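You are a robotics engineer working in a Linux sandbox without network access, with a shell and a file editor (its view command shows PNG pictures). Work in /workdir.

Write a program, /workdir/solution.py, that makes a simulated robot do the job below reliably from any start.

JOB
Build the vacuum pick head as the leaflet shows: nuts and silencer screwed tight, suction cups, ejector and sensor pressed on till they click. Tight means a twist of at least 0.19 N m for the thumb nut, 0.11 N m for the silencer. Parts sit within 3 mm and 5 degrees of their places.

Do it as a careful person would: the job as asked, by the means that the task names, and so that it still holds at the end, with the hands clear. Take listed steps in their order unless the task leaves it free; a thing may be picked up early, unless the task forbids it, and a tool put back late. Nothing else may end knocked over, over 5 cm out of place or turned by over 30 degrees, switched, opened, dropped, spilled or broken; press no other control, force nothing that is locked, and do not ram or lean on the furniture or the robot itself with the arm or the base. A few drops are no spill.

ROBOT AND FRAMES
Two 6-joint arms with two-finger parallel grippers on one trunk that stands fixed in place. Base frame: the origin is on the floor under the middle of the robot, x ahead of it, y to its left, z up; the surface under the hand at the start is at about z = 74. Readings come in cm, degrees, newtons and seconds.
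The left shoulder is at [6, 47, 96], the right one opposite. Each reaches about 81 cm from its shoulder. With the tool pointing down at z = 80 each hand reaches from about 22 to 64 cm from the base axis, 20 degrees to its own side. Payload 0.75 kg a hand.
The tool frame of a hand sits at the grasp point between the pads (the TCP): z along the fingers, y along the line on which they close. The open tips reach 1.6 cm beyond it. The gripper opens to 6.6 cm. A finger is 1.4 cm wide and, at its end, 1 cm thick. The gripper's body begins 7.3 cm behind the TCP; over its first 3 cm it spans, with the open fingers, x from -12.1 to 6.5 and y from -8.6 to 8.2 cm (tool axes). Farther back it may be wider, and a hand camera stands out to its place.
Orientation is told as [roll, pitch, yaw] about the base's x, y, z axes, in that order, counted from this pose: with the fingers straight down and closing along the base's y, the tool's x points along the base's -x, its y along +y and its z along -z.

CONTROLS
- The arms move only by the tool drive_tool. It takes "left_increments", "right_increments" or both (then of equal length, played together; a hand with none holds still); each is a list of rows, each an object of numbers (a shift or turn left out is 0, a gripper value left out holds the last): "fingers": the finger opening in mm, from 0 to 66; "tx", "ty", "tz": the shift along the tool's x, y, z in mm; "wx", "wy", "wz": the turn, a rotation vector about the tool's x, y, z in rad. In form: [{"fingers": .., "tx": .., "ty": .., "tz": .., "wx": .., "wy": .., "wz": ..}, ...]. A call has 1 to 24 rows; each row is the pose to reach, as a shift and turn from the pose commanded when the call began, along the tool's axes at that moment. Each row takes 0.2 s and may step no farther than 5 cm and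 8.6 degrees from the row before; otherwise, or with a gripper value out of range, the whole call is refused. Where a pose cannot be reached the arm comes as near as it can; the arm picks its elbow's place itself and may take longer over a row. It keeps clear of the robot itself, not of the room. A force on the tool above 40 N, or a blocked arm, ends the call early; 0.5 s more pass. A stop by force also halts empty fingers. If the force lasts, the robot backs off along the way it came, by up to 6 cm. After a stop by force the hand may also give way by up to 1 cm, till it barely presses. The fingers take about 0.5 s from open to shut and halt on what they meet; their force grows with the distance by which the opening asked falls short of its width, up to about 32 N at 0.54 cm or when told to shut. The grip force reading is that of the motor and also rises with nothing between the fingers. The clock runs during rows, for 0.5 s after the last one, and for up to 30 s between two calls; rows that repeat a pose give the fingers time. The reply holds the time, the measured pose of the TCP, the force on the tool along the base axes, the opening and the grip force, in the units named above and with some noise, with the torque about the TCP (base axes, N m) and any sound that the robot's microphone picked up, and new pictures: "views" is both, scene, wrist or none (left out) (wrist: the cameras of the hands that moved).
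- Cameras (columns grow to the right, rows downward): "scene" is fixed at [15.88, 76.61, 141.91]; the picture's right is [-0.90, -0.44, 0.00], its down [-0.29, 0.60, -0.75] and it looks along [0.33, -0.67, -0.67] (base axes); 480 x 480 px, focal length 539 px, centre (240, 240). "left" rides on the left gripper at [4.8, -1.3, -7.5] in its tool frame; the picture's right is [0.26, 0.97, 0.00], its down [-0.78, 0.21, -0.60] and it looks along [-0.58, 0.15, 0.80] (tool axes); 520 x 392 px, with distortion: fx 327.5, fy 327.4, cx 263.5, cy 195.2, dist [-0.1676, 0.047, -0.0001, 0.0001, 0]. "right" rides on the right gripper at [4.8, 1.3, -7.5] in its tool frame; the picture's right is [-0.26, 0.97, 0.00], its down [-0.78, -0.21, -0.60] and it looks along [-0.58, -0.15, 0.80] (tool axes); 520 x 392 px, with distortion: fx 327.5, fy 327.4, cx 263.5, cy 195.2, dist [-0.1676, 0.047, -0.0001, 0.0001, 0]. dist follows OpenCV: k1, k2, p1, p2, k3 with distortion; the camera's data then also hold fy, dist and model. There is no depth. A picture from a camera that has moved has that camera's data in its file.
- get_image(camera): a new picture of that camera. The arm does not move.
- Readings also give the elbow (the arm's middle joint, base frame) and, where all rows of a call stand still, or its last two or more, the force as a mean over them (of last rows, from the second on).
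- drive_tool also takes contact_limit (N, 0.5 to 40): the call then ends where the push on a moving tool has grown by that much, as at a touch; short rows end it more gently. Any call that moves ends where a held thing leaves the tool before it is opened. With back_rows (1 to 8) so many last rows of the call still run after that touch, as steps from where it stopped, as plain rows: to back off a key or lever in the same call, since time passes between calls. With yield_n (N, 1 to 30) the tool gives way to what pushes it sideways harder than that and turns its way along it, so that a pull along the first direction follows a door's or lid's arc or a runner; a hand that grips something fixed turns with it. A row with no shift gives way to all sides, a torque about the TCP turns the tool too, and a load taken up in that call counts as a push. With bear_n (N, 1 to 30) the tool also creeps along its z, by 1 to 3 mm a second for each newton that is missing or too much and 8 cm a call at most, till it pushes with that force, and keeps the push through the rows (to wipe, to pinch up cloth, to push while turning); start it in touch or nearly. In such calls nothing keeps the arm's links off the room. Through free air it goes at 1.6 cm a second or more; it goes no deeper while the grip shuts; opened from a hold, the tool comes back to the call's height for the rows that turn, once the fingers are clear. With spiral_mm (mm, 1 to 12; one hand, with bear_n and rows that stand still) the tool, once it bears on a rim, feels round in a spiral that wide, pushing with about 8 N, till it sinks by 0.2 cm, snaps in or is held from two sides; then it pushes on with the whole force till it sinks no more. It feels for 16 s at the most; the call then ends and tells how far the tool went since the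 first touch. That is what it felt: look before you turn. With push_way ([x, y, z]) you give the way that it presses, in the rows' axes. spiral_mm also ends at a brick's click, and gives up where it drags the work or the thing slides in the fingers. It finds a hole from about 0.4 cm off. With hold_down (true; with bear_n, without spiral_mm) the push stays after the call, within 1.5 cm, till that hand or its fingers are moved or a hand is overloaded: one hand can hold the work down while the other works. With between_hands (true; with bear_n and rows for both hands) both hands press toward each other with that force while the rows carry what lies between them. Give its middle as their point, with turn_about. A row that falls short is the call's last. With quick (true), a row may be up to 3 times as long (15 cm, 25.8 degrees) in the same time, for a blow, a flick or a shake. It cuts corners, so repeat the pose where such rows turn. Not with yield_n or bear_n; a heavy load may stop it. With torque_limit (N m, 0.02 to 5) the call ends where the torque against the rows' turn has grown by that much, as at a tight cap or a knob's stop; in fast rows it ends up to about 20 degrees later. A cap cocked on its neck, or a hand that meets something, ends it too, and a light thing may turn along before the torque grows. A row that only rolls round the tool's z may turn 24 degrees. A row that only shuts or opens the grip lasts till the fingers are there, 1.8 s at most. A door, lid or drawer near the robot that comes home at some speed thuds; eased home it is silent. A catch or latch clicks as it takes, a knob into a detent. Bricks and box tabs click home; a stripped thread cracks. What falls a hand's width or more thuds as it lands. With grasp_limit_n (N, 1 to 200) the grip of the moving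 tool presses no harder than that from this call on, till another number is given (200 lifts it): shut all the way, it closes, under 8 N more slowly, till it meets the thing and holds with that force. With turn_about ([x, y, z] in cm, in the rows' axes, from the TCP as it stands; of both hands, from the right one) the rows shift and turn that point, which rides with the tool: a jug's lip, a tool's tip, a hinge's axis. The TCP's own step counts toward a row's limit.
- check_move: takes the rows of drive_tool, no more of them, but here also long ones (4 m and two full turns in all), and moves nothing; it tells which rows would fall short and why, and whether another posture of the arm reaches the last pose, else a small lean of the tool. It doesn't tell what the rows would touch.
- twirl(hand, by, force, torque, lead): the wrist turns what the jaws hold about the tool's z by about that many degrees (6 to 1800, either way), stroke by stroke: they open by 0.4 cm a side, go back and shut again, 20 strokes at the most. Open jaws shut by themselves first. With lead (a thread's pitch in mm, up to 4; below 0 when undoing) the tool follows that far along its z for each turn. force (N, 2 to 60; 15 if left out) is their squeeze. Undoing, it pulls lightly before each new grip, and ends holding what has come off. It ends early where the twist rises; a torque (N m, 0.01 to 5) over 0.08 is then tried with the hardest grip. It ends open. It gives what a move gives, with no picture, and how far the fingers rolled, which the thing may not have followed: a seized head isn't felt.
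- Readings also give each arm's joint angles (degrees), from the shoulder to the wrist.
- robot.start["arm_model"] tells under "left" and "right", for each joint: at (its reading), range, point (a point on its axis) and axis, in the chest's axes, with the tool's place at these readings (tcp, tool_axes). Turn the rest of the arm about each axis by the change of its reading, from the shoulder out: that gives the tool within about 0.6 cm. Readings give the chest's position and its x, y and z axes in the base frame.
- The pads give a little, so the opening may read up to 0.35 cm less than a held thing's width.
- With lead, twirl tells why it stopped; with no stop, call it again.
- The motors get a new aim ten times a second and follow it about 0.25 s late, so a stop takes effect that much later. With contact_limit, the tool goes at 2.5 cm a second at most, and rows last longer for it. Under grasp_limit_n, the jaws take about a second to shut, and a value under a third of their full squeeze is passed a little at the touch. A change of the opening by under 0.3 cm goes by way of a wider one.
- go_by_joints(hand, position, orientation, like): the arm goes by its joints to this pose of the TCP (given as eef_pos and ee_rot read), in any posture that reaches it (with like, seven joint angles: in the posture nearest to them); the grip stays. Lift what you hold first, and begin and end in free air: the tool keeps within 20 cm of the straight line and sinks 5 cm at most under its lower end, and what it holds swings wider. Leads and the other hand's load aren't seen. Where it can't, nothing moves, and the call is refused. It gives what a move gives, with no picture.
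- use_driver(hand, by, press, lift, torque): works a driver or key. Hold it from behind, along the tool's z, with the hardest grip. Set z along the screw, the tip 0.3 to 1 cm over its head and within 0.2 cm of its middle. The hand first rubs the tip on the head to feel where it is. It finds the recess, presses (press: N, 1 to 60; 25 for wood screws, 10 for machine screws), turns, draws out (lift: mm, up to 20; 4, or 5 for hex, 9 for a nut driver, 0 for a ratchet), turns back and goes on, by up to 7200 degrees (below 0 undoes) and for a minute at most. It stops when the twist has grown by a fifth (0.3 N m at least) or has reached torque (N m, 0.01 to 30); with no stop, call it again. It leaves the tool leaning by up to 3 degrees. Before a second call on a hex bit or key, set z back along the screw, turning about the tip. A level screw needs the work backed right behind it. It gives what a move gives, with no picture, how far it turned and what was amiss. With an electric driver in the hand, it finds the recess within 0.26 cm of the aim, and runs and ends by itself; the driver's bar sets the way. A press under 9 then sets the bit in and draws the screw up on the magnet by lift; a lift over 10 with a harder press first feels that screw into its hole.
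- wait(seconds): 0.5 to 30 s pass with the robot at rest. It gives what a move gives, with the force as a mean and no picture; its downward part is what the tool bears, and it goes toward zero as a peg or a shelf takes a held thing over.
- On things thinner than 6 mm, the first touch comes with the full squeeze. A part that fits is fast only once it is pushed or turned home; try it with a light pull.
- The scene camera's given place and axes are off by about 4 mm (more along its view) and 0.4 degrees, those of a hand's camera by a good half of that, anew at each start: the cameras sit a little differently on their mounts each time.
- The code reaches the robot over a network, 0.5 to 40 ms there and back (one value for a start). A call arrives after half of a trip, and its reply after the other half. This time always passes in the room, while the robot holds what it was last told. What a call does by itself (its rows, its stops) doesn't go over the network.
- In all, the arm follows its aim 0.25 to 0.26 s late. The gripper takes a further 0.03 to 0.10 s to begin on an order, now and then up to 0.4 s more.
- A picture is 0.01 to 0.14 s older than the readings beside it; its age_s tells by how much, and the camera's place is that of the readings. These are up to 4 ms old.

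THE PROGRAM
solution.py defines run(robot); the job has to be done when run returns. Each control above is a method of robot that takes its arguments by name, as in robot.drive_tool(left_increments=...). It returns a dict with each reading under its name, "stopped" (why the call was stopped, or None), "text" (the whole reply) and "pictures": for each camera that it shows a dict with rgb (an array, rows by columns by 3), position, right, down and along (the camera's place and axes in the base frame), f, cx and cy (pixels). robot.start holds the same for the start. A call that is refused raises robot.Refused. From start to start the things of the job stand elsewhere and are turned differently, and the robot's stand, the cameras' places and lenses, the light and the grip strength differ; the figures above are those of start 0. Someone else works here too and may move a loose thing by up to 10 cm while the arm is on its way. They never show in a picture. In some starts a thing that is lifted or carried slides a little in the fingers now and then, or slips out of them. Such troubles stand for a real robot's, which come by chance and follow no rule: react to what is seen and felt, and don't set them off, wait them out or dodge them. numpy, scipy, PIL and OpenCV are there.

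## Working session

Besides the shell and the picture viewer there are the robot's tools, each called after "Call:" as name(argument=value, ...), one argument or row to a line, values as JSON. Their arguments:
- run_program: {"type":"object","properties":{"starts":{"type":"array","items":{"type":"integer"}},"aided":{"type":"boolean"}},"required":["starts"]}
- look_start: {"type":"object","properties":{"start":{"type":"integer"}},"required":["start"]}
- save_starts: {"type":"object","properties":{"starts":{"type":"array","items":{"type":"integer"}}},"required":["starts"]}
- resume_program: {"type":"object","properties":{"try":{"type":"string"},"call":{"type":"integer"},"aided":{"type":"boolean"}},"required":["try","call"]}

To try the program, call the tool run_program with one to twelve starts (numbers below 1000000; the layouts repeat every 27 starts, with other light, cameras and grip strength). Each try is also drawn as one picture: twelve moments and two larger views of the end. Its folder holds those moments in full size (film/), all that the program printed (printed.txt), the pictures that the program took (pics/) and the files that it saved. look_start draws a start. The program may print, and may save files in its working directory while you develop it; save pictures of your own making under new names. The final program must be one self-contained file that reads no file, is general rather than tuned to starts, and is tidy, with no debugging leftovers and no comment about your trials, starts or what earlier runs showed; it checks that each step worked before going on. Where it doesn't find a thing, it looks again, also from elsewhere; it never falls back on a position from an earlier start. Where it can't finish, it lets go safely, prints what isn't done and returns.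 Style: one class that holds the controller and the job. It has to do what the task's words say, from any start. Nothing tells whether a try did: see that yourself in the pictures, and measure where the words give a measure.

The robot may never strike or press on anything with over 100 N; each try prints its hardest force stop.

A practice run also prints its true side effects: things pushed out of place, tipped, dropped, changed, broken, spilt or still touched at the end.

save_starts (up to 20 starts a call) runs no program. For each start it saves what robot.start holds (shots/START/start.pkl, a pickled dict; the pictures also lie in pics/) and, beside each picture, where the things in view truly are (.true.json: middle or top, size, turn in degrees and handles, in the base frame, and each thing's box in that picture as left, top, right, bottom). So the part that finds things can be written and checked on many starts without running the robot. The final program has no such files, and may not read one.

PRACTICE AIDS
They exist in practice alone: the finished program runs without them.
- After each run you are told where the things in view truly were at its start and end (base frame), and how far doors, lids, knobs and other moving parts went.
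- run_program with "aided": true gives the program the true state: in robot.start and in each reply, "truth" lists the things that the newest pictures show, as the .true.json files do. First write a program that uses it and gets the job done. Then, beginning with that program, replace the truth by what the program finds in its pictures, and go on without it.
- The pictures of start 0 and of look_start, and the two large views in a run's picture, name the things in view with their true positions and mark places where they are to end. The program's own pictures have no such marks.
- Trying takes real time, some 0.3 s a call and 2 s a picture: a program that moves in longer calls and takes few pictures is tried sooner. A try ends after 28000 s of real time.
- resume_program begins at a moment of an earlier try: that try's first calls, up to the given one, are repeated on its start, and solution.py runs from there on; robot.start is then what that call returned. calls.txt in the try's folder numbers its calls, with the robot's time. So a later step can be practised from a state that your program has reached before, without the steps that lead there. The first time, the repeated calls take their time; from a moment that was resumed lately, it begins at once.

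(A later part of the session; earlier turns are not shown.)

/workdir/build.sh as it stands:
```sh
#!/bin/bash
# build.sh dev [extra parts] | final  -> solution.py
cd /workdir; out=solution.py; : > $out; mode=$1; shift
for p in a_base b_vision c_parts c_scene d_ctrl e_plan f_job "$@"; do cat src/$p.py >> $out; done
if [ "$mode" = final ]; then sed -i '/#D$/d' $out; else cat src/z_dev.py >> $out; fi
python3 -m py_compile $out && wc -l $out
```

```bash
cd /workdir && ./build.sh dev && cp -r src old/src_030 && cat src/a_base.py src/b_vision.py
```

```text
2548 solution.py
"""Builds the vacuum pick head with two soft arms, guided by their wrist cameras.

Lengths are in cm and angles in radians. Poses are 4 x 4 matrices in the base frame; small
motions are 6-vectors (turn, shift).
"""
from dataclasses import dataclass, replace
from functools import lru_cache, partial
from itertools import product

import cv2
import numpy as np
from scipy.spatial.transform import Rotation

DEG = np.pi / 180
HANDS = ("left", "right")
SIDE = {"left": 1, "right": -1}
TABLE = 74.0
UP = np.array([0.0, 0.0, 1.0])
TOOL_DOWN = np.diag([-1.0, 1.0, -1.0, 1.0])


# ---------------------------------------------------------------------------- rigid motions

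def shift(x=0.0, y=0.0, z=0.0):
    pose = np.eye(4)
    pose[:3, 3] = x, y, z
    return pose


def turn(x=0.0, y=0.0, z=0.0):
    """The pose that turns by the rotation vector (x, y, z)."""
    pose = np.eye(4)
    pose[:3, :3] = cv2.Rodrigues(np.array([x, y, z], float))[0]
    return pose


def motion(vector):
    pose = turn(*vector[:3])
    pose[:3, 3] = vector[3:]
    return pose


def vector_of(pose):
    return np.r_[Rotation.from_matrix(pose[:3, :3]).as_rotvec(), pose[:3, 3]]


def inverse(pose):
    result = np.eye(4)
    result[:3, :3] = pose[:3, :3].T
    result[:3, 3] = -pose[:3, :3].T @ pose[:3, 3]
    return result


def carry(pose, points):
    return np.asarray(points, float) @ pose[:3, :3].T + pose[:3, 3]


def carry_all(poses, points):
    """The points as each of many poses carries them."""
    return points @ np.swapaxes(poses[..., :3, :3], -1, -2) + poses[..., None, :3, 3]


def adjoint(pose):
    """Maps a small motion in the axes of the pose to the same motion in its parent's axes."""
    result = np.zeros((6, 6))
    result[:3, :3] = result[3:, 3:] = pose[:3, :3]
    result[3:, :3] = np.cross(pose[:3, 3], pose[:3, :3].T).T
    return result


def norm(vectors):
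    return np.linalg.norm(vectors, axis=-1)


def unit(vectors):
    vectors = np.asarray(vectors, float)
    return vectors / np.maximum(norm(vectors), 1e-12)[..., None]


def wrap(angle):  #D
    return (angle + np.pi) % (2 * np.pi) - np.pi  #D
  #D
  #D
def excess(values, limit):
    return np.maximum(values - limit, 0)


def bearing(vector):
    return np.arctan2(vector[1], vector[0])


def angle_between(a, b):
    return np.arccos(np.clip(np.dot(unit(a), unit(b)), -1, 1))


def swing(a, b):
    """The least turn that takes the direction a to the direction b."""
    return turn(*unit(np.cross(a, b)) * angle_between(a, b))


def flat_pose(x, y, yaw, z=TABLE):
    return shift(x, y, z) @ turn(z=yaw)


def flat_poses(places):
    """Poses on the table for an array whose last axis holds x, y and yaw."""
    x, y, yaw = np.moveaxis(places, -1, 0)
    poses = np.tile(shift(z=TABLE), (*x.shape, 1, 1))
    poses[..., 0, 0] = poses[..., 1, 1] = np.cos(yaw)
    poses[..., 1, 0], poses[..., 0, 1] = np.sin(yaw), -np.sin(yaw)
    poses[..., 0, 3], poses[..., 1, 3] = x, y
    return poses


def firmness(turns, shifts):
    """The information matrix of a pose known to these standard deviations."""
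    return np.diag(1 / np.r_[np.broadcast_to(turns, 3), np.broadcast_to(shifts, 3)] ** 2)


def leaning_tool(x, y, z, yaw=0.0, lean=0.0):
    """A tool pose whose fingers point down, and ahead by the lean."""
    return flat_pose(x, y, yaw, z) @ turn(y=-lean) @ TOOL_DOWN


# ---------------------------------------------------------------------------- arm kinematics

UPPER_ARM, FOREARM, HAND_LENGTH, ELBOW_BEND = 30.59, 30.0, 19.98, 11.31 * DEG
UPRIGHT_REACH, LEANING_REACH = 58.5, 66.0
FLANGE = turn(y=-np.pi / 2) @ TOOL_DOWN
JOINT_LOW = np.array([-130, -60, 28, -125, 14, -165]) * DEG
JOINT_HIGH = np.array([130, 68.5, 150, 125, 122, 165]) * DEG
JOINT_STIFFNESS = np.array([210, 460, 400, 60, 100, 24]) / DEG
SMALLEST_TRIM = np.array([0.025, 0.08, 0.08, 0.08, 0.08, 0.2]) * DEG
JOINT_SCATTER = np.array([0.2, 0.4, 0.7, 0.3, 0.4, 0.3]) * DEG


def arm_chain(shoulder, joints):
    """The tool's pose, and each joint's small motion per radian as a column, in base axes."""
    base = shift(*shoulder) @ turn(z=joints[0])
    elbow = base @ turn(y=joints[1] + ELBOW_BEND) @ shift(z=UPPER_ARM)
    wrist = elbow @ turn(y=joints[2] - ELBOW_BEND - np.pi / 2) @ shift(FOREARM) @ turn(joints[3])
    hand = wrist @ turn(y=joints[4]) @ turn(joints[5])
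    links = ((base, 2), (base, 1), (elbow, 1), (wrist, 0), (wrist, 1), (hand, 0))
    axes = np.array([link[:3, column] for link, column in links])
    points = np.array([link[:3, 3] for link, _ in links])
    return hand @ shift(HAND_LENGTH) @ FLANGE, np.c_[axes, np.cross(points, axes)].T


def arm_joints(shoulder, tools):
    """The joints, elbow up and wrist bent down, for one or many tool poses; NaN out of reach."""
    x, y, z = np.moveaxis(tools[..., :3, 3] - HAND_LENGTH * tools[..., :3, 2] - shoulder, -1, 0)
    azimuth, radius = np.arctan2(y, x), np.hypot(x, y)
    span = np.hypot(radius, z)
    cosine = (UPPER_ARM ** 2 + span ** 2 - FOREARM ** 2) / (2 * UPPER_ARM * span)
    upper = np.arctan2(z, radius) + np.arccos(np.where(cosine < 1, cosine, np.nan))
    lower = np.arctan2(z - UPPER_ARM * np.sin(upper), radius - UPPER_ARM * np.cos(upper))
    ahead = np.stack([np.cos(azimuth) * np.cos(lower), np.sin(azimuth) * np.cos(lower),
                      np.sin(lower)], -1)
    across = np.stack([-np.sin(azimuth), np.cos(azimuth), 0 * azimuth], -1)
    hand = np.stack([ahead, across, np.cross(ahead, across)], -2) @ tools[..., :3, :3]
    hand = hand @ FLANGE[:3, :3].T
    return np.stack([azimuth, np.pi / 2 - upper - ELBOW_BEND, upper + ELBOW_BEND - lower,
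                     np.arctan2(hand[..., 1, 0], -hand[..., 2, 0]),
                     np.arccos(np.clip(hand[..., 0, 0], -1, 1)),
                     np.arctan2(hand[..., 0, 1], hand[..., 0, 2])], -1)


def joint_lead(joints, rising):
    """How far a joint's command must lead it, against friction and sag, to keep it moving."""
    radius = UPPER_ARM * np.sin(joints[1] + ELBOW_BEND) + FOREARM * np.sin(joints[1] + joints[2])
    return DEG * np.where(rising, [0.12, -0.1, 0.35, 0.12, 0.15, 0.15],
                          [-0.12, -0.1 - 0.048 * radius, -0.35, -0.12, -0.15, -0.15])

# ---------------------------------------------------------------------------- pictures

BRIGHTER = np.array([0.58, 0.58, 0.58])
BLUER = np.array([-0.8, 0.0, 0.6])
ANY_STEP = np.zeros(3)


@dataclass
class Shot:
    """A picture with the table's grey scaled to 1, and the state of the arm that took it."""
    rgb: np.ndarray
    lens: tuple
    camera: np.ndarray
    hidden: np.ndarray
    hand: str = None
    joints: np.ndarray = None
    reading: np.ndarray = None
    gap: float = 0.0


@dataclass
class Fit:
    """A model's pose, what the edges tell of it, and what share and number of them match."""
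    pose: np.ndarray
    information: np.ndarray
    share: float = 0.0
    count: int = 0


def project(lens, points):
    """Pixels of points given in the camera's axes; far off the picture for those out of view."""
    fx, fy, cx, cy, k1, k2 = lens
    plane = points[..., :2] / np.maximum(points[..., 2:], 0.2)
    square = np.minimum((plane ** 2).sum(-1, keepdims=True), 2.0)
    return plane * (1 + k1 * square + k2 * square ** 2) * (fx, fy) + (cx, cy)


def sight_lines(lens, pixels):
    fx, fy, cx, cy, k1, k2 = lens
    plane = bent = (np.asarray(pixels, float) - (cx, cy)) / (fx, fy)
    for _ in range(10):
        square = (plane ** 2).sum(-1, keepdims=True)
        plane = bent / (1 + k1 * square + k2 * square ** 2)
    return np.concatenate([plane, np.ones_like(plane[..., :1])], -1)


def pixels_of(shot, points):
    return project(shot.lens, carry(inverse(shot.camera), points))


def on_level(shot, pixels, z):
    """Where the lines of sight through these pixels meet the level z."""
    lines = sight_lines(shot.lens, pixels) @ shot.camera[:3, :3].T
    eye = shot.camera[:3, 3]
    return eye + lines * (z - eye[2]) / np.minimum(lines[..., 2:], -1e-3)


def sample(image, pixels, outside=0.0):
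    """The image's values at an (n, m, 2) array of pixels."""
    return cv2.remap(image, pixels.astype(np.float32), None, cv2.INTER_LINEAR,
                     borderMode=cv2.BORDER_CONSTANT, borderValue=(outside,) * 3)


def paint_hull(mask, pixels, value=1):
    corners = np.clip(pixels * 8, -2e4, 2e4).astype(np.int32)
    cv2.fillConvexPoly(mask, cv2.convexHull(corners), value, shift=3)


def grown(mask, pixels):
    return cv2.dilate(mask, np.ones((2 * pixels + 1,) * 2, np.uint8))


def top_view(shot, low, high, z, step):
    """The picture redrawn as a map of the level z, indexed [x, y], and where it is known."""
    x, y = np.meshgrid(np.arange(low[0], high[0], step), np.arange(low[1], high[1], step),
                       indexing="ij")
    pixels = pixels_of(shot, np.stack([x, y, np.full_like(x, z)], -1))
    return sample(shot.rgb, pixels), sample(shot.hidden, pixels, 1) == 0


def trace_edges(shot, seen, tangents, steps, reach):
    """Looks for the picture's edge across each model edge, within reach pixels.

    Going to the left of its tangent, as seen by the camera, an edge must show the given step in
    colour. Returns the pixels found, the normals, which were in view and which were found.
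    """
    pixels = project(shot.lens, seen)
    along = unit(project(shot.lens, seen + 0.01 * tangents) - pixels)
    normals = np.c_[along[:, 1], -along[:, 0]]
    pitch = max(0.5, reach / 12)
    offsets = np.arange(-round(reach / pitch) - 3, round(reach / pitch) + 4) * pitch
    track = pixels[:, None] + offsets[:, None] * normals[:, None]
    colours = sum(sample(shot.rgb, track + side * along[:, None]) for side in (-1, 0, 1)) / 3
    covered = sample(shot.hidden, track, 1) > 0
    change = colours[:, 4:] - colours[:, :-4]
    strength = norm(change)
    wrong = np.einsum("nsc,nc->ns", change, steps) < 0.15 * strength * norm(steps)[:, None]
    tints = steps - steps.mean(1, keepdims=True)
    tinted = np.einsum("nsc,nc->ns", colours / (colours.mean(2, keepdims=True) + 0.1), tints)
    wrong &= tinted[:, 4:] - tinted[:, :-4] < 0.03
    middle = strength[:, 1:-1]
    peak = (middle >= strength[:, :-2]) & (middle > strength[:, 2:]) & (middle > 0.035)
    peak &= ~(wrong[:, 1:-1] | covered[:, 1:-5] | covered[:, 5:-1])
    merit = peak * np.sqrt(middle) * np.exp(-0.7 * (offsets[3:-3] / reach) ** 2)
    best, rows = merit.argmax(1), np.arange(len(seen))
    before, at, after = (strength[rows, best + i] for i in range(3))
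    fine = 0.5 * (before - after) / np.minimum(before - 2 * at + after, -1e-9)
    found = pixels + (offsets[best + 3] + pitch * fine)[:, None] * normals
    centre = len(offsets) // 2
    in_view = ~covered[:, centre - 2:centre + 3].any(1) & (seen[:, 2] > 1)
    return found, normals, in_view, in_view & peak[rows, best]


def match_edges(shot, edges_of, pose, reach):
    """The model points that have a picture edge near them, those edges, and how many are in view."""
    local = inverse(shot.camera) @ pose
    points, tangents, steps = edges_of(shot, pose)
    if not len(points):
        return points, points[:, :2], points[:, :2], 0
    found, normals, in_view, good = trace_edges(
        shot, carry(local, points), tangents @ local[:3, :3].T, steps, reach)
    return points[good], found[good], normals[good], in_view.sum()


def fit_model(shots, edges_of, guess, prior, reaches):
    """Moves a model till its edges lie on those of the pictures.

    edges_of(shot, pose) gives the points, tangents and colour steps of the edges that a shot
    would show; prior is the information that ties the pose to the guess.
    """
    fit = Fit(guess, np.zeros((6, 6)))
    for reach in reaches:
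        matches = [match_edges(shot, edges_of, fit.pose, reach) for shot in shots]
        scale = max(0.4, reach / 4)
        for _ in range(3):
            fit.information, counts = np.zeros((6, 6)), []
            pull = -prior @ vector_of(inverse(guess) @ fit.pose)
            for shot, (points, found, normals, _) in zip(shots, matches):
                local = inverse(shot.camera) @ fit.pose
                seen = carry(local, points)
                pixels = project(shot.lens, seen)
                misses = ((found - pixels) * normals).sum(1)
                nudged = project(shot.lens, seen + 1e-3 * local[:3, :3].T[:, None])
                slopes = ((nudged - pixels) * normals).sum(2).T / 1e-3
                slopes = np.c_[np.cross(points, slopes), slopes]
                weights = 1 / (scale ** 2 + misses ** 2)
                fit.information += slopes.T @ (slopes * weights[:, None])
                pull += slopes.T @ (weights * misses)
                allowed = 0.45 + 0.2 * reach + 0.025 * shot.lens[0] / norm(seen)
                counts.append(int((np.abs(misses) < allowed).sum()))
            fit.pose = fit.pose @ motion(np.linalg.solve(fit.information + prior, pull))
        fit.count = sum(counts)
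        fit.share = np.mean([count / max(match[3], 20) for count, match in zip(counts, matches)])
    return fit


def line_edge(start, end, step, spacing=0.5):
    start, end = np.asarray(start, float), np.asarray(end, float)
    count = max(2, int(norm(end - start) / spacing))
    points = start + (end - start) * (np.arange(count)[:, None] + 1) / (count + 1)
    return points, np.tile(unit(end - start), (count, 1)), np.tile(step, (count, 1))


def circle_edge(centre, radius, step, count=20):
    """A level circle; step is the change of colour into it, seen from above."""
    angles = np.arange(count) * 2 * np.pi / count
    spokes = np.c_[np.cos(angles), np.sin(angles), np.zeros(count)]
    return np.add(centre, radius * spokes), np.cross(UP, spokes), np.tile(step, (count, 1))


def rectangle_edges(low, high, z, step, spacing=0.5):
    corners = [(low[0], low[1], z), (high[0], low[1], z), (high[0], high[1], z),
               (low[0], high[1], z)]
    return [line_edge(corners[i - 1], corners[i], step, spacing) for i in range(4)]


def joined(edges):
    return tuple(np.concatenate(column) for column in zip(*edges))


def chosen(edges, which):
    return tuple(column[which] for column in edges)
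```

```bash
cd /workdir && cat src/c_parts.py
```

```text
# ---------------------------------------------------------------------------- shapes

PINCHES = ((0.0, 0.5), (0.0, 0.9), (0.0, 1.25))


@dataclass(frozen=True, eq=False)
class Solid:
    """A box, or a cylinder about its z."""
    pose: np.ndarray
    half: np.ndarray
    is_round: bool = False


@dataclass(frozen=True, eq=False)
class Kind:
    """A sort of thing. Its frame lies at the middle of its underside, z up as it is mounted.

    solids are the room it takes. Its outline is that of a profile of (radius, z) corners turned
    about z, or of boxes, and shows the tint above the height plug. Marks are edges on its top,
    underside and side. A grip is (x, y, z, turn about z, width), a pinch the (x, z) of the tool that
    is brought to it; symmetry is the number of turns
    about z that leave it the same.
    """
    name: str
    solids: tuple
    profile: tuple = ()
    boxes: tuple = ()
    tint: tuple = (0.0, 0.0, 0.0)
    plug: float = 0.0
    top_marks: tuple = ()
    under_marks: tuple = ()
    side_marks: tuple = ()
    grips: tuple = ()
    pinches: tuple = PINCHES
    symmetry: int = 24
    most_lean: float = 150.0
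    lying: tuple = (90,)


@dataclass(eq=False)
class Thing:
    kind: Kind
    pose: np.ndarray
    merit: float = 1.0


@dataclass(frozen=True, eq=False)
class Seat:
    """A part's place on the body, and how far above that it meets the mouth of its seat.

    It has entered once it has sunk by depth, if it has a narrow mouth to find. It is made fast by
    a push of up to click newtons, or else by so many turns and a twist.
    """
    kind: Kind
    pose: np.ndarray
    travel: float
    depth: float = 0.35
    click: float = 0.0
    twist: float = 0.0
    turns: float = 0.0


def block(low, high):
    return Solid(shift(*np.add(low, high) / 2), np.subtract(high, low) / 2)


def post(x, y, radius, top):
    return Solid(shift(x, y, top / 2), np.array([radius, radius, top / 2]), True)


def turned(name, profile, grip, width, **more):
    radius, height = np.max(profile, 0)
    return Kind(name, (post(0, 0, radius, height),), profile, grips=((0, 0, grip, 0, width),),
                **more)


def hole(x, y, z, radius, count=20):
    return circle_edge((x, y, z), radius, -BRIGHTER, count)


def rim(z, radius):
    return circle_edge((0, 0, z), radius, ANY_STEP)


PLATE = ((-14.5, -5.65, 0.0), (14.5, 5.65, 0.6))
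BAR = ((-14.0, -4.6, 0.6), (14.0, -1.0, 2.6))
BLOCK = ((-7.5, 1.6, 0.6), (7.5, 5.0, 2.45))
BAR_Y, BLOCK_Y, WASHER_TOP, STUD_TOP = -2.8, 3.3, 2.93, 4.8
PORT_XS, STUD_XS = (-7.5, -2.5, 2.5, 7.5), (-12.4, 12.4)
EJECTOR_X, SENSOR_X = -5.5, 5.5
HOUSING = ((-1.35, -1.05, 0.97), (1.35, 1.05, 3.26))
STRIP_BOX = ((-13.7, -1.4, 0.0), (13.7, 1.4, 0.8))
STEM_TRAY = ((-9.8, -5.5, 0.0), (9.8, 5.5, 0.6))
FITTING_TRAY = ((-8.5, -5.5, 0.0), (8.5, 5.5, 0.6))
REST_BOXES = (((-4.4, -2.0, 0.0), (4.4, 2.0, 0.3)), ((-5.6, -2.8, 0.0), (-4.4, 2.8, 1.2)),
              ((4.4, -2.8, 0.0), (5.6, 2.8, 1.2)))

BODY = Kind("body", (block(*PLATE), block(*BAR), block(*BLOCK),
                     *(post(x, BAR_Y, 0.35, STUD_TOP) for x in STUD_XS)),
            boxes=(PLATE, BAR, BLOCK), symmetry=1, most_lean=45, lying=(),
            grips=tuple((x, BAR_Y, 1.8, face, 3.6) for x in range(-10, 11, 5) for face in (0, 180)))
BODY_BUT_BAR = replace(BODY, solids=BODY.solids[:1] + BODY.solids[2:])
BODY_BUT_STUDS = replace(BODY, solids=BODY.solids[:3])
STUD = turned("stud", ((0.3, 0), (0.3, 4.65), (0.2, STUD_TOP)), 0, 0)
STEM = turned("stem", ((0.55, 0), (0.55, 1.2), (0.95, 1.2), (0.95, 1.45), (0.6, 1.45), (0.6, 4.25),
                       (0.3, 4.65), (0.28, 5.0), (0.12, 5.2)), 3.2, 1.2, tint=(0.55, 0.25, -0.8),
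              pinches=PINCHES + ((0.45, 1.25),), lying=(97,), most_lean=105)
CUP = turned("cup", ((0.78, 0), (0.78, 0.65), (1.12, 0.97), (0.88, 1.24), (1.19, 1.85),
                     (1.19, 1.9)), 1.4, 2.3, tint=(-0.65, 0.75, -0.1),
             under_marks=(hole(0, 0, 0, 0.3), rim(0, 0.75)), lying=(88, 70))
NUT = turned("nut", ((0.6, 0), (0.6, 0.4), (1.27, 0.4), (1.27, 1.5)), 0.95, 2.5,
             top_marks=(hole(0, 0, 1.5, 0.32, 30),), under_marks=(hole(0, 0, 0, 0.32, 30), rim(0, 0.6)),
             lying=(90, 40))
SILENCER = turned("silencer", ((0.45, 0), (0.45, 0.7), (1.08, 0.7), (1.08, 1.2), (1.25, 1.25),
                               (1.25, 4.25), (1.05, 4.5)), 3.0, 2.5, plug=1.2,
                  top_marks=(rim(4.5, 1.05),), under_marks=(rim(0, 0.45), rim(0.7, 1.08)),
                  side_marks=(circle_edge((0, 0, 1.22), 1.22, (0.7, 0.55, 0.35), 60),))
EJECTOR = turned("ejector", ((0.45, 0), (0.55, 0.25), (0.55, 1.35), (0.95, 1.35), (0.94, 3.0), (0.8, 3.2)),
                 2.4, 1.9, tint=(0.8, -0.25, -0.55), plug=1.35, under_marks=(hole(0, 0, 0, 0.45),))
SENSOR = Kind("sensor", (block((-1.4, -1.1, 0), (1.4, 1.1, 3.3)),),
              boxes=(HOUSING, ((-0.58, -0.39, 0), (0.58, 0.39, 0.97))), tint=(0.5, 0.3, -0.8),
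              plug=0.97, top_marks=tuple(rectangle_edges((-1.05, -0.78), (1.05, 0.78), 3.3,
                                                         -BRIGHTER, 0.15)),
              grips=((0, 0, 2.3, 0, 2.2), (0, 0, 2.3, 90, 2.8)), symmetry=2)
STRIP = Kind("strip", (block(*STRIP_BOX),), boxes=(STRIP_BOX,),
             top_marks=tuple(hole(x, 0, 0.8, 0.7 if x in PORT_XS else 0.37, 16)
                             for x in PORT_XS + STUD_XS),
             grips=tuple((x, 0, 0.5, 0, 2.8) for x in (0, -2, 2, -4.5, 4.5)), symmetry=2,
             most_lean=45, lying=())
STEM_STAND = Kind("stem stand", (block(*STEM_TRAY), *(post(x, 3, 1.05, 1.9) for x in PORT_XS),
                                 *(post(x, -3, 0.3, 1.4) for x in PORT_XS)),
                  boxes=(STEM_TRAY,), tint=-BRIGHTER,
                  top_marks=tuple(hole(x, 3, 1.9, 0.62) for x in PORT_XS))
FITTING_STAND = Kind("fitting stand", (block(*FITTING_TRAY), post(-5.7, 3, 1.05, 2.1),
                                       post(0, 3, 0.95, 1.6), block((4.4, 1.9, 0), (7, 4.1, 1.7)),
                                       *(post(x, -3, 0.3, 1.4) for x in (-2.9, 2.9))),
                     boxes=(FITTING_TRAY,), tint=-BRIGHTER,
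                     top_marks=(hole(-5.7, 3, 2.1, 0.65), hole(0, 3, 1.5, 0.5),
                                hole(5.7, 3, 1.6, 0.6)))
STRIP_REST = Kind("strip rest", tuple(block(*box) for box in REST_BOXES), boxes=REST_BOXES,
                  tint=-BRIGHTER)
STANDS = (STEM_STAND, FITTING_STAND, STRIP_REST)
BOARD = turn(-28 * DEG) @ shift(0, 4, 15)
LEAFLET = Kind("leaflet", (Solid(BOARD, np.array([21.3, 4.0, 15.3])),))
TRAYS = (STEM_STAND, FITTING_STAND)
PEDESTAL = Thing(Kind("pedestal", (block((-20, -36, -10), (18, 36, 11.5)),)), shift(z=TABLE))
CLEARING = Kind("clearing", (post(0, 0, 16, 5),))
UNSEEN = Kind("unseen", (block((-50, -70, 0), (30, 70, 9)), Solid(BOARD, np.array([70, 4.0, 15.3]))))

SEATS = (*(Seat(STEM, shift(x, BAR_Y, 1.4), 1.2) for x in PORT_XS),
         Seat(STRIP, shift(0, BAR_Y, WASHER_TOP), 3.67, 0.0),
         *(Seat(NUT, shift(x, BAR_Y, 3.73), 1.07, 0.26, twist=0.19, turns=6) for x in STUD_XS),
         Seat(SILENCER, shift(0, BLOCK_Y, 1.75), 0.7, 0.22, twist=0.11, turns=3),
         Seat(EJECTOR, shift(EJECTOR_X, BLOCK_Y, 1.1), 1.35, click=21),
         Seat(SENSOR, shift(SENSOR_X, BLOCK_Y, 1.55), 0.9, 0.3, click=21),
         *(Seat(CUP, shift(x, BAR_Y, 6.05), 0.55, 0.25, click=12) for x in PORT_XS))


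def corners_of(solid):
    count = 12 if solid.is_round else 4
    angles = (np.arange(count) + 0.5) * 2 * np.pi / count
    ring = np.c_[np.cos(angles), np.sin(angles)] / np.cos(np.pi / count)
    return carry(solid.pose, np.array([(x, y, z) for x, y in ring for z in (-1, 1)]) * solid.half)


def merit_of(thing):
    return thing.merit


def middle_of(thing):
    return (thing.pose @ thing.kind.solids[0].pose)[:3, 3]


def points_of(thing):
    """Points along the edges of a thing's main solid."""
    corners = carry(thing.pose, corners_of(thing.kind.solids[0]))
    return np.linspace(corners, np.roll(corners, 2, 0), 96 // len(corners) - 3, False).reshape(-1, 3)


def distance_to(solid, local):
    """How far points, given in a solid's own axes, lie outside it."""
    if solid.is_round:
        beyond = np.c_[norm(local[:, :2]), np.abs(local[:, 2])] - solid.half[1:]
    else:
        beyond = np.abs(local) - solid.half
    return norm(np.maximum(beyond, 0)) + np.minimum(beyond.max(-1), 0)


def room_at(things, points, most=8.0):
    """How far each point is from the nearest of the things, as far as most."""
    flat = np.reshape(points, (-1, 3))
    room = np.full(len(flat), most)
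    low, high = flat.min(0, initial=1e3), flat.max(0, initial=-1e3)
    for thing in things:
        for solid in thing.kind.solids:
            pose = thing.pose @ solid.pose
            middle, extent = pose[:3, 3], np.abs(pose[:3, :3]) @ solid.half + most
            if (middle + extent > low).all() and (middle - extent < high).all():
                near = np.flatnonzero(flat[:, 2] < middle[2] + extent[2])
                near = near[(np.abs(flat[near, :2] - middle[:2]) < extent[:2]).all(1)]
                apart = distance_to(solid, carry(inverse(pose), flat[near]))
                room[near] = np.minimum(room[near], apart)
    return room.reshape(np.shape(points)[:-1])


def silhouettes(shot, things):
    mask = np.zeros_like(shot.hidden)
    for thing in things:
        for solid in thing.kind.solids:
            corners = carry(inverse(shot.camera) @ thing.pose, corners_of(solid))
            if not solid.is_round:
                corners = np.linspace(corners[:, None], corners[None], 7).reshape(-1, 3)
            ahead = corners[corners[:, 2] > 0.5 * norm(corners[:, :2])]
            if len(ahead) > 2:
                paint_hull(mask, project(shot.lens, ahead))
    return mask


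def masked(shot, things, margin=1):
    """The shot with these things hidden too."""
    return replace(shot, hidden=shot.hidden | grown(silhouettes(shot, things), margin))


# ---------------------------------------------------------------------------- edges of shapes

def eye_of(shot, pose):
    return (inverse(pose) @ shot.camera)[:3, 3]


def behind_box(eye, points, box):
    """Which points the box hides from the eye."""
    rays = eye - points + 1e-9
    a, b = (np.add(box[0], 0.04) - points) / rays, (np.add(box[1], -0.04) - points) / rays
    leave = np.maximum(a, b).min(1)
    return (np.minimum(a, b).max(1) < leave) & (leave > 0)


@lru_cache
def rings_of(kind):
    return joined([circle_edge((0, 0, z), radius, kind.tint, int(12 + 30 * radius))
                   for radius, z in kind.profile])


def turned_outline(kind, eye):
    """The outline of a part that is round about its z, as seen from the eye."""
    radii, heights = np.array(kind.profile).T
    edges = [rings_of(kind)]
    for (r0, z0), (r1, z1) in zip(kind.profile, kind.profile[1:]):
        apart = r0 + (r1 - r0) * (eye[2] - z0) / max(z1 - z0, 1e-9)
        if z1 > z0 + 0.2 and abs(apart) < norm(eye[:2]):
            for side in (1, -1):
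                spoke = turn(z=bearing(eye) + side * np.arccos(apart / norm(eye[:2])))[:3, 0]
                edges.append(line_edge(r0 * spoke + z0 * UP, r1 * spoke + z1 * UP, kind.tint, 0.15))
    points, tangents, steps = joined(edges)
    sight = unit(eye - points) + 1e-9
    left = unit(np.cross(sight, tangents))
    inward = np.where((left * points)[:, :2].sum(1) < 0, 1, -1)[:, None]
    beside = points - 0.025 * inward * left
    nearest = -(beside * sight)[:, :2].sum(1) / norm(sight[:, :2]) ** 2
    along = np.c_[(heights - beside[:, 2:]) / sight[:, 2:], nearest]
    rays = beside[:, None] + along[..., None] * sight[:, None]
    widths = np.c_[np.tile(radii, (len(rays), 1)), np.interp(rays[:, -1, 2], heights, radii, 0, 0)]
    return chosen((points, tangents * inward, steps), (norm(rays[..., :2]) > widths).all(1))


def box_outline(box, eye, step):
    """The edges of a box that lie between a face turned to the eye and one turned away."""
    box, edges = np.array(box), []
    spacing = np.clip(np.ptp(box, axis=0).max() / 20, 0.15, 0.5)
    facing = np.array([eye < box[0], eye > box[1]])
    for axis in range(3):
        a, b = (axis + 1) % 3, (axis + 2) % 3
        for i, j in ((0, 0), (0, 1), (1, 0), (1, 1)):
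            if facing[i, a] != facing[j, b]:
                ends = box.copy()
                ends[:, a], ends[:, b] = box[i, a], box[j, b]
                inward = np.cross(eye - ends[0], ends[1] - ends[0]) @ (box.mean(0) - ends[0])
                edges.append(line_edge(*ends[::1 if inward > 0 else -1], step, spacing))
    return edges


def edges_of_kind(kind, shot, pose):
    """All that the shot would show of the edges of a thing in this pose."""
    eye = eye_of(shot, pose)
    edges = [turned_outline(kind, eye)] if kind.profile else [hole(0, 0, 0, 0, 0)]
    for box in kind.boxes:
        edges += box_outline(box, eye, kind.tint)
    points, tangents, steps = joined(edges)
    edges = [(points, tangents, steps * (points[:, 2:] >= kind.plug))]
    for marks, side in ((kind.top_marks, 1), (kind.under_marks, -1)):
        edges += [(points, side * tangents, steps) for points, tangents, steps in marks
                  if side * unit(eye - points[0])[2] > 0.3]
    edges += [chosen(mark, (np.cross(mark[1], UP) * unit(eye - mark[0])).sum(1) > 0.2)
              for mark in kind.side_marks]
    edges = joined(edges)
    for box in kind.boxes:
        edges = chosen(edges, ~behind_box(eye, edges[0], box))
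    return edges


@lru_cache
def body_edge_sets():
    """The edges along the top and the foot of bar and block, and those of the holes."""
    tops = (rectangle_edges(*BAR, BAR[1][2], BLUER)
            + rectangle_edges(*BLOCK, BLOCK[1][2], -BRIGHTER))
    feet = (rectangle_edges(*BAR, BAR[0][2], BLUER)
            + rectangle_edges(*BLOCK, BLOCK[0][2], -BRIGHTER))
    holes = [hole(x, BAR_Y, BAR[1][2], 0.63) for x in PORT_XS]
    holes += [circle_edge((x, BAR_Y, WASHER_TOP), 0.8, ANY_STEP) for x in STUD_XS]
    holes += [hole(EJECTOR_X, BLOCK_Y, BLOCK[1][2], 0.65), hole(0, BLOCK_Y, BLOCK[1][2], 0.515)]
    return joined(tops), joined(feet), joined(holes)


def body_edges(shot, pose, details=True):
    """The body's outline in a shot; with details also its inner edges and holes."""
    eye = eye_of(shot, pose)
    tops, feet, holes = body_edge_sets()
    facing = (np.cross(tops[1], UP) * (eye - tops[0])).sum(1) > 0
    sets = [chosen(tops, ~facing), chosen(feet, facing)]
    if details:
        sets += [holes, chosen((tops[0], tops[1], 0 * tops[2]), facing)]
    edges = joined(sets)
    return chosen(edges, ~behind_box(eye, edges[0], BAR) & ~behind_box(eye, edges[0], BLOCK))


def edges_among(things, kind, shot, pose):
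    """The edges of a thing that the things round it do not hide."""
    if kind is BODY_BUT_STUDS:
        edges = joined([body_edges(shot, pose), *rectangle_edges(*PLATE, PLATE[1][2], ANY_STEP, 1)])
    else:
        edges = edges_of_kind(kind, shot, pose)
    edges = chosen(edges, sample(shot.hidden, pixels_of(shot, carry(pose, edges[0]))[None], 1)[0] == 0)
    points = carry(pose, edges[0])[:, None]
    rays = points + unit(shot.camera[:3, 3] - points) * np.arange(0.2, 9, 0.4)[:, None]
    return chosen(edges, room_at(things, rays, 0.1).min(1, initial=1) > 0.03)


def assembly_edges(seats, shot, pose):
    """The edges that the body shows with these seats filled."""
    pieces = [(BODY_BUT_STUDS, np.eye(4))] + [(STUD, shift(x, BAR_Y)) for x in STUD_XS]
    pieces += [(seat.kind, seat.pose) for seat in seats]
    things, sets = [Thing(kind, pose @ place) for kind, place in pieces], []
    for thing, (kind, place) in zip(things, pieces):
        others = [other for other in things if other is not thing or kind is BODY_BUT_STUDS]
        points, tangents, steps = edges_among(others, kind, shot, thing.pose)
        sets.append(chosen((carry(place, points), tangents @ place[:3, :3].T, steps),
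                           slice(None, None, 2 if kind.profile else 1)))
    return joined(sets)


def about(pose, point, information):
    """Information given in base axes about a point, in the axes of a pose."""
    to_point = adjoint(shift(*-np.asarray(point)) @ pose)
    return to_point.T @ information @ to_point


def fit_thing(shots, kind, guess, prior, reaches, edges_of=edges_of_kind):
    """Fits a thing to the shots; the spin of a round part cannot be seen and is left alone."""
    no_spin = np.diag([0, 0, 1e8 * bool(kind.profile), 0, 0, 0])
    return fit_model(shots, partial(edges_of, kind), guess, prior + no_spin, reaches)


# ---------------------------------------------------------------------------- the gripper

FINGER_OUTLINE = (((1.539, 1.779, -2.0), (0.812, 0.213, 1.627)),
                  ((0.526, -0.007, 1.627), (-0.158, -0.013, 1.62)),
                  ((-0.158, -0.013, 1.62), (-2.206, 0.559, -4.0)))
FINGER_BLADE = np.array([(0.82, 0, 1.63), (0.82, 0.21, 1.63), (-0.16, 0, 1.63),
                         (-0.16, 0.2, 1.63), (1.95, 2.65, -4.0), (2.2, 0.2, -4.3),
                         (-3.2, 0.8, -6.7), (-3.2, 2.6, -6.7), (1.0, 2.6, -6.7)])
FINGER_KNUCKLE = np.array([(1.65 + 1.15 * np.cos(a), y, -4.9 + 1.15 * np.sin(a))
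                           for a in np.arange(12) * np.pi / 6 for y in (0.45, 2.7)]
                          + [(x, y, -7.0) for x in (0.0, 2.2) for y in (0.6, 2.7)])
# Rows of z, lowest x, highest x and thickness.
FINGER_SECTIONS = np.array([(-7.3, -3.2, 2.4, 2.7), (-5.8, -2.9, 2.8, 2.7), (-4.5, -2.4, 2.8, 2.7),
                            (-3.2, -1.9, 1.9, 2.3), (-2.0, -1.5, 1.6, 1.8), (-1.0, -1.1, 1.35, 1.4),
                            (-0.2, -0.8, 1.2, 1.1), (0.5, -0.55, 1.05, 0.85),
                            (1.1, -0.35, 0.95, 0.65), (1.62, -0.2, 0.85, 0.5)])
# Rows of x, y, z and radius: rail, camera, counterweight and wrist.
PALM_BALLS = np.array([(x, y, -8.7, 1.5) for x in (-1.0, 1.0) for y in np.linspace(-7.2, 7.2, 9)]
                      + [(5.3, y, -8.3, 1.4) for y in (-1.3, 0.0, 1.3)]
                      + [(x, y, -11.7, 2.3) for x in (-10.0, -7.0, -4.0) for y in (-0.8, 0.8)]
                      + [(-1.0, 0.0, z, 4.3) for z in (-13.0, -17.0, -21.0)])


def on_finger(points, gap, side):
    return np.add(points, (0, gap / 2, 0)) * (1, side, 1)


def finger_edges(shot, _):
    return joined([line_edge(*on_finger(ends, shot.gap, side)[::side], -BRIGHTER, 0.2)
                   for side in (1, -1) for ends in FINGER_OUTLINE])


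def finger_mask(lens, shape, mount, gap, margin):
    mask = np.zeros(shape, np.uint8)
    for side in (1, -1):
        for piece in (FINGER_BLADE, FINGER_KNUCKLE):
            corners = carry(inverse(mount), on_finger(piece, gap, side))
            between = np.linspace(corners[:, None], corners[None], 5).reshape(-1, 3)
            paint_hull(mask, project(lens, between))
    return grown(mask, margin)


def edges_past_fingers(kind, shot, pose):
    """The edges of a part between the fingers that these do not hide, all in the tool's axes."""
    edges = edges_of_kind(kind, shot, pose)
    points = carry(pose, edges[0])
    x, y, z = np.linspace(points, shot.camera[:3, 3], 40)[1:30].T
    low, high, thick = (np.interp(z, FINGER_SECTIONS[:, 0], column)
                        for column in FINGER_SECTIONS.T[1:])
    depth = np.abs(y) - shot.gap / 2
    inside = (z < 1.7) & (x > low) & (x < high + 0.05) & (depth > -0.03) & (depth < thick)
    return chosen(edges, ~inside.any(1))


def finger_points(narrow, wide):
    """Points round the room that the fingers take between these two openings."""
    return np.array([(x, side * y, z) for z, low, high, thick in FINGER_SECTIONS
                     for x in np.linspace(low, high, 2 + int((high - low) / 1.1))
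                     for y in (narrow / 2, (narrow + wide) / 4 + thick / 2, wide / 2 + thick)
                     for side in (1, -1)])


def gripper_room(tools, narrow, wide, things, most, load=()):
    """For each tool pose, how far the gripper and its load's points stay off things and table."""
    fingers = np.vstack([finger_points(narrow, wide), np.reshape(load, (-1, 3))])
    fingers, balls = carry_all(tools, fingers), carry_all(tools, PALM_BALLS[:, :3])
    fingers = np.minimum(room_at(things, fingers, most), fingers[..., 2] - TABLE + 0.2)
    balls = np.minimum(room_at(things, balls, most + 5), balls[..., 2] - TABLE)
    return np.minimum(fingers.min(-1), (balls - PALM_BALLS[:, 3] - 0.5).min(-1))


# ---------------------------------------------------------------------------- grasps

OPENING = 1.3


def spins_of(kind):
    return np.array([turn(z=2 * np.pi * i / kind.symmetry) for i in range(kind.symmetry)])


@lru_cache
def grasps_of(kind):
    """Tool poses in a part's frame, indexed [grasp, spin], with each grasp's width and cost.

    A grasp leans the tool about the line on which the fingers close, and has the part more or
    less deep between them. Spins that leave the part the same leave the grasp the same. At a
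    pinch, a part that lies may be taken by its two ends.
    """
    grips = [(flat_pose(x, y, face * DEG, z), width, lean, 0.003 * abs(lean) + 0.02 * x ** 2)
             for x, y, z, face, width in kind.grips
             for lean in np.arange(-kind.most_lean, kind.most_lean + 1, 7.5)]
    if kind.lying:
        endwise = kind.solids[0].pose @ turn(-kind.lying[0] * DEG)
        grips += [(endwise, 2 * kind.solids[0].half[2], lean, 8.0)
                  for lean in (range(-45, 46, 15) if kind.profile else range(0, 180, 10))]
    grasps = [(spins_of(kind) @ grip @ turn(y=-lean * DEG) @ TOOL_DOWN @ shift(-x, 0, -z), width,
               cost + 0.6 * (x + z)) for grip, width, lean, cost in grips for x, z in kind.pinches]
    return tuple(map(np.array, zip(*grasps)))


def seated(kind, held):
    """A part's pose in the tool's axes, once the flat pads have centred and aligned it."""
    closing = held[1, :3]
    endwise = abs(closing[2]) > 0.7
    across = closing * (np.eye(3)[np.abs(closing).argmax()] if endwise or not kind.profile
                        else (1, 1, 0))
    grip = kind.solids[0].pose[:3, 3] if endwise else kind.grips[0][:3]
    pose = held @ swing(across, closing)
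    return shift(*carry(held, grip) * (1, 0, 1) - carry(pose, grip)) @ pose


def level(part):
    """The pose that a part is grasped by: its own, or for a strip askew that of one lying flat."""
    if part.kind is STRIP and abs(part.pose[2, 1]) > 0.15:
        return flat_pose(*middle_of(part)[:2], bearing(part.pose[:3, 0]))
    return part.pose
```

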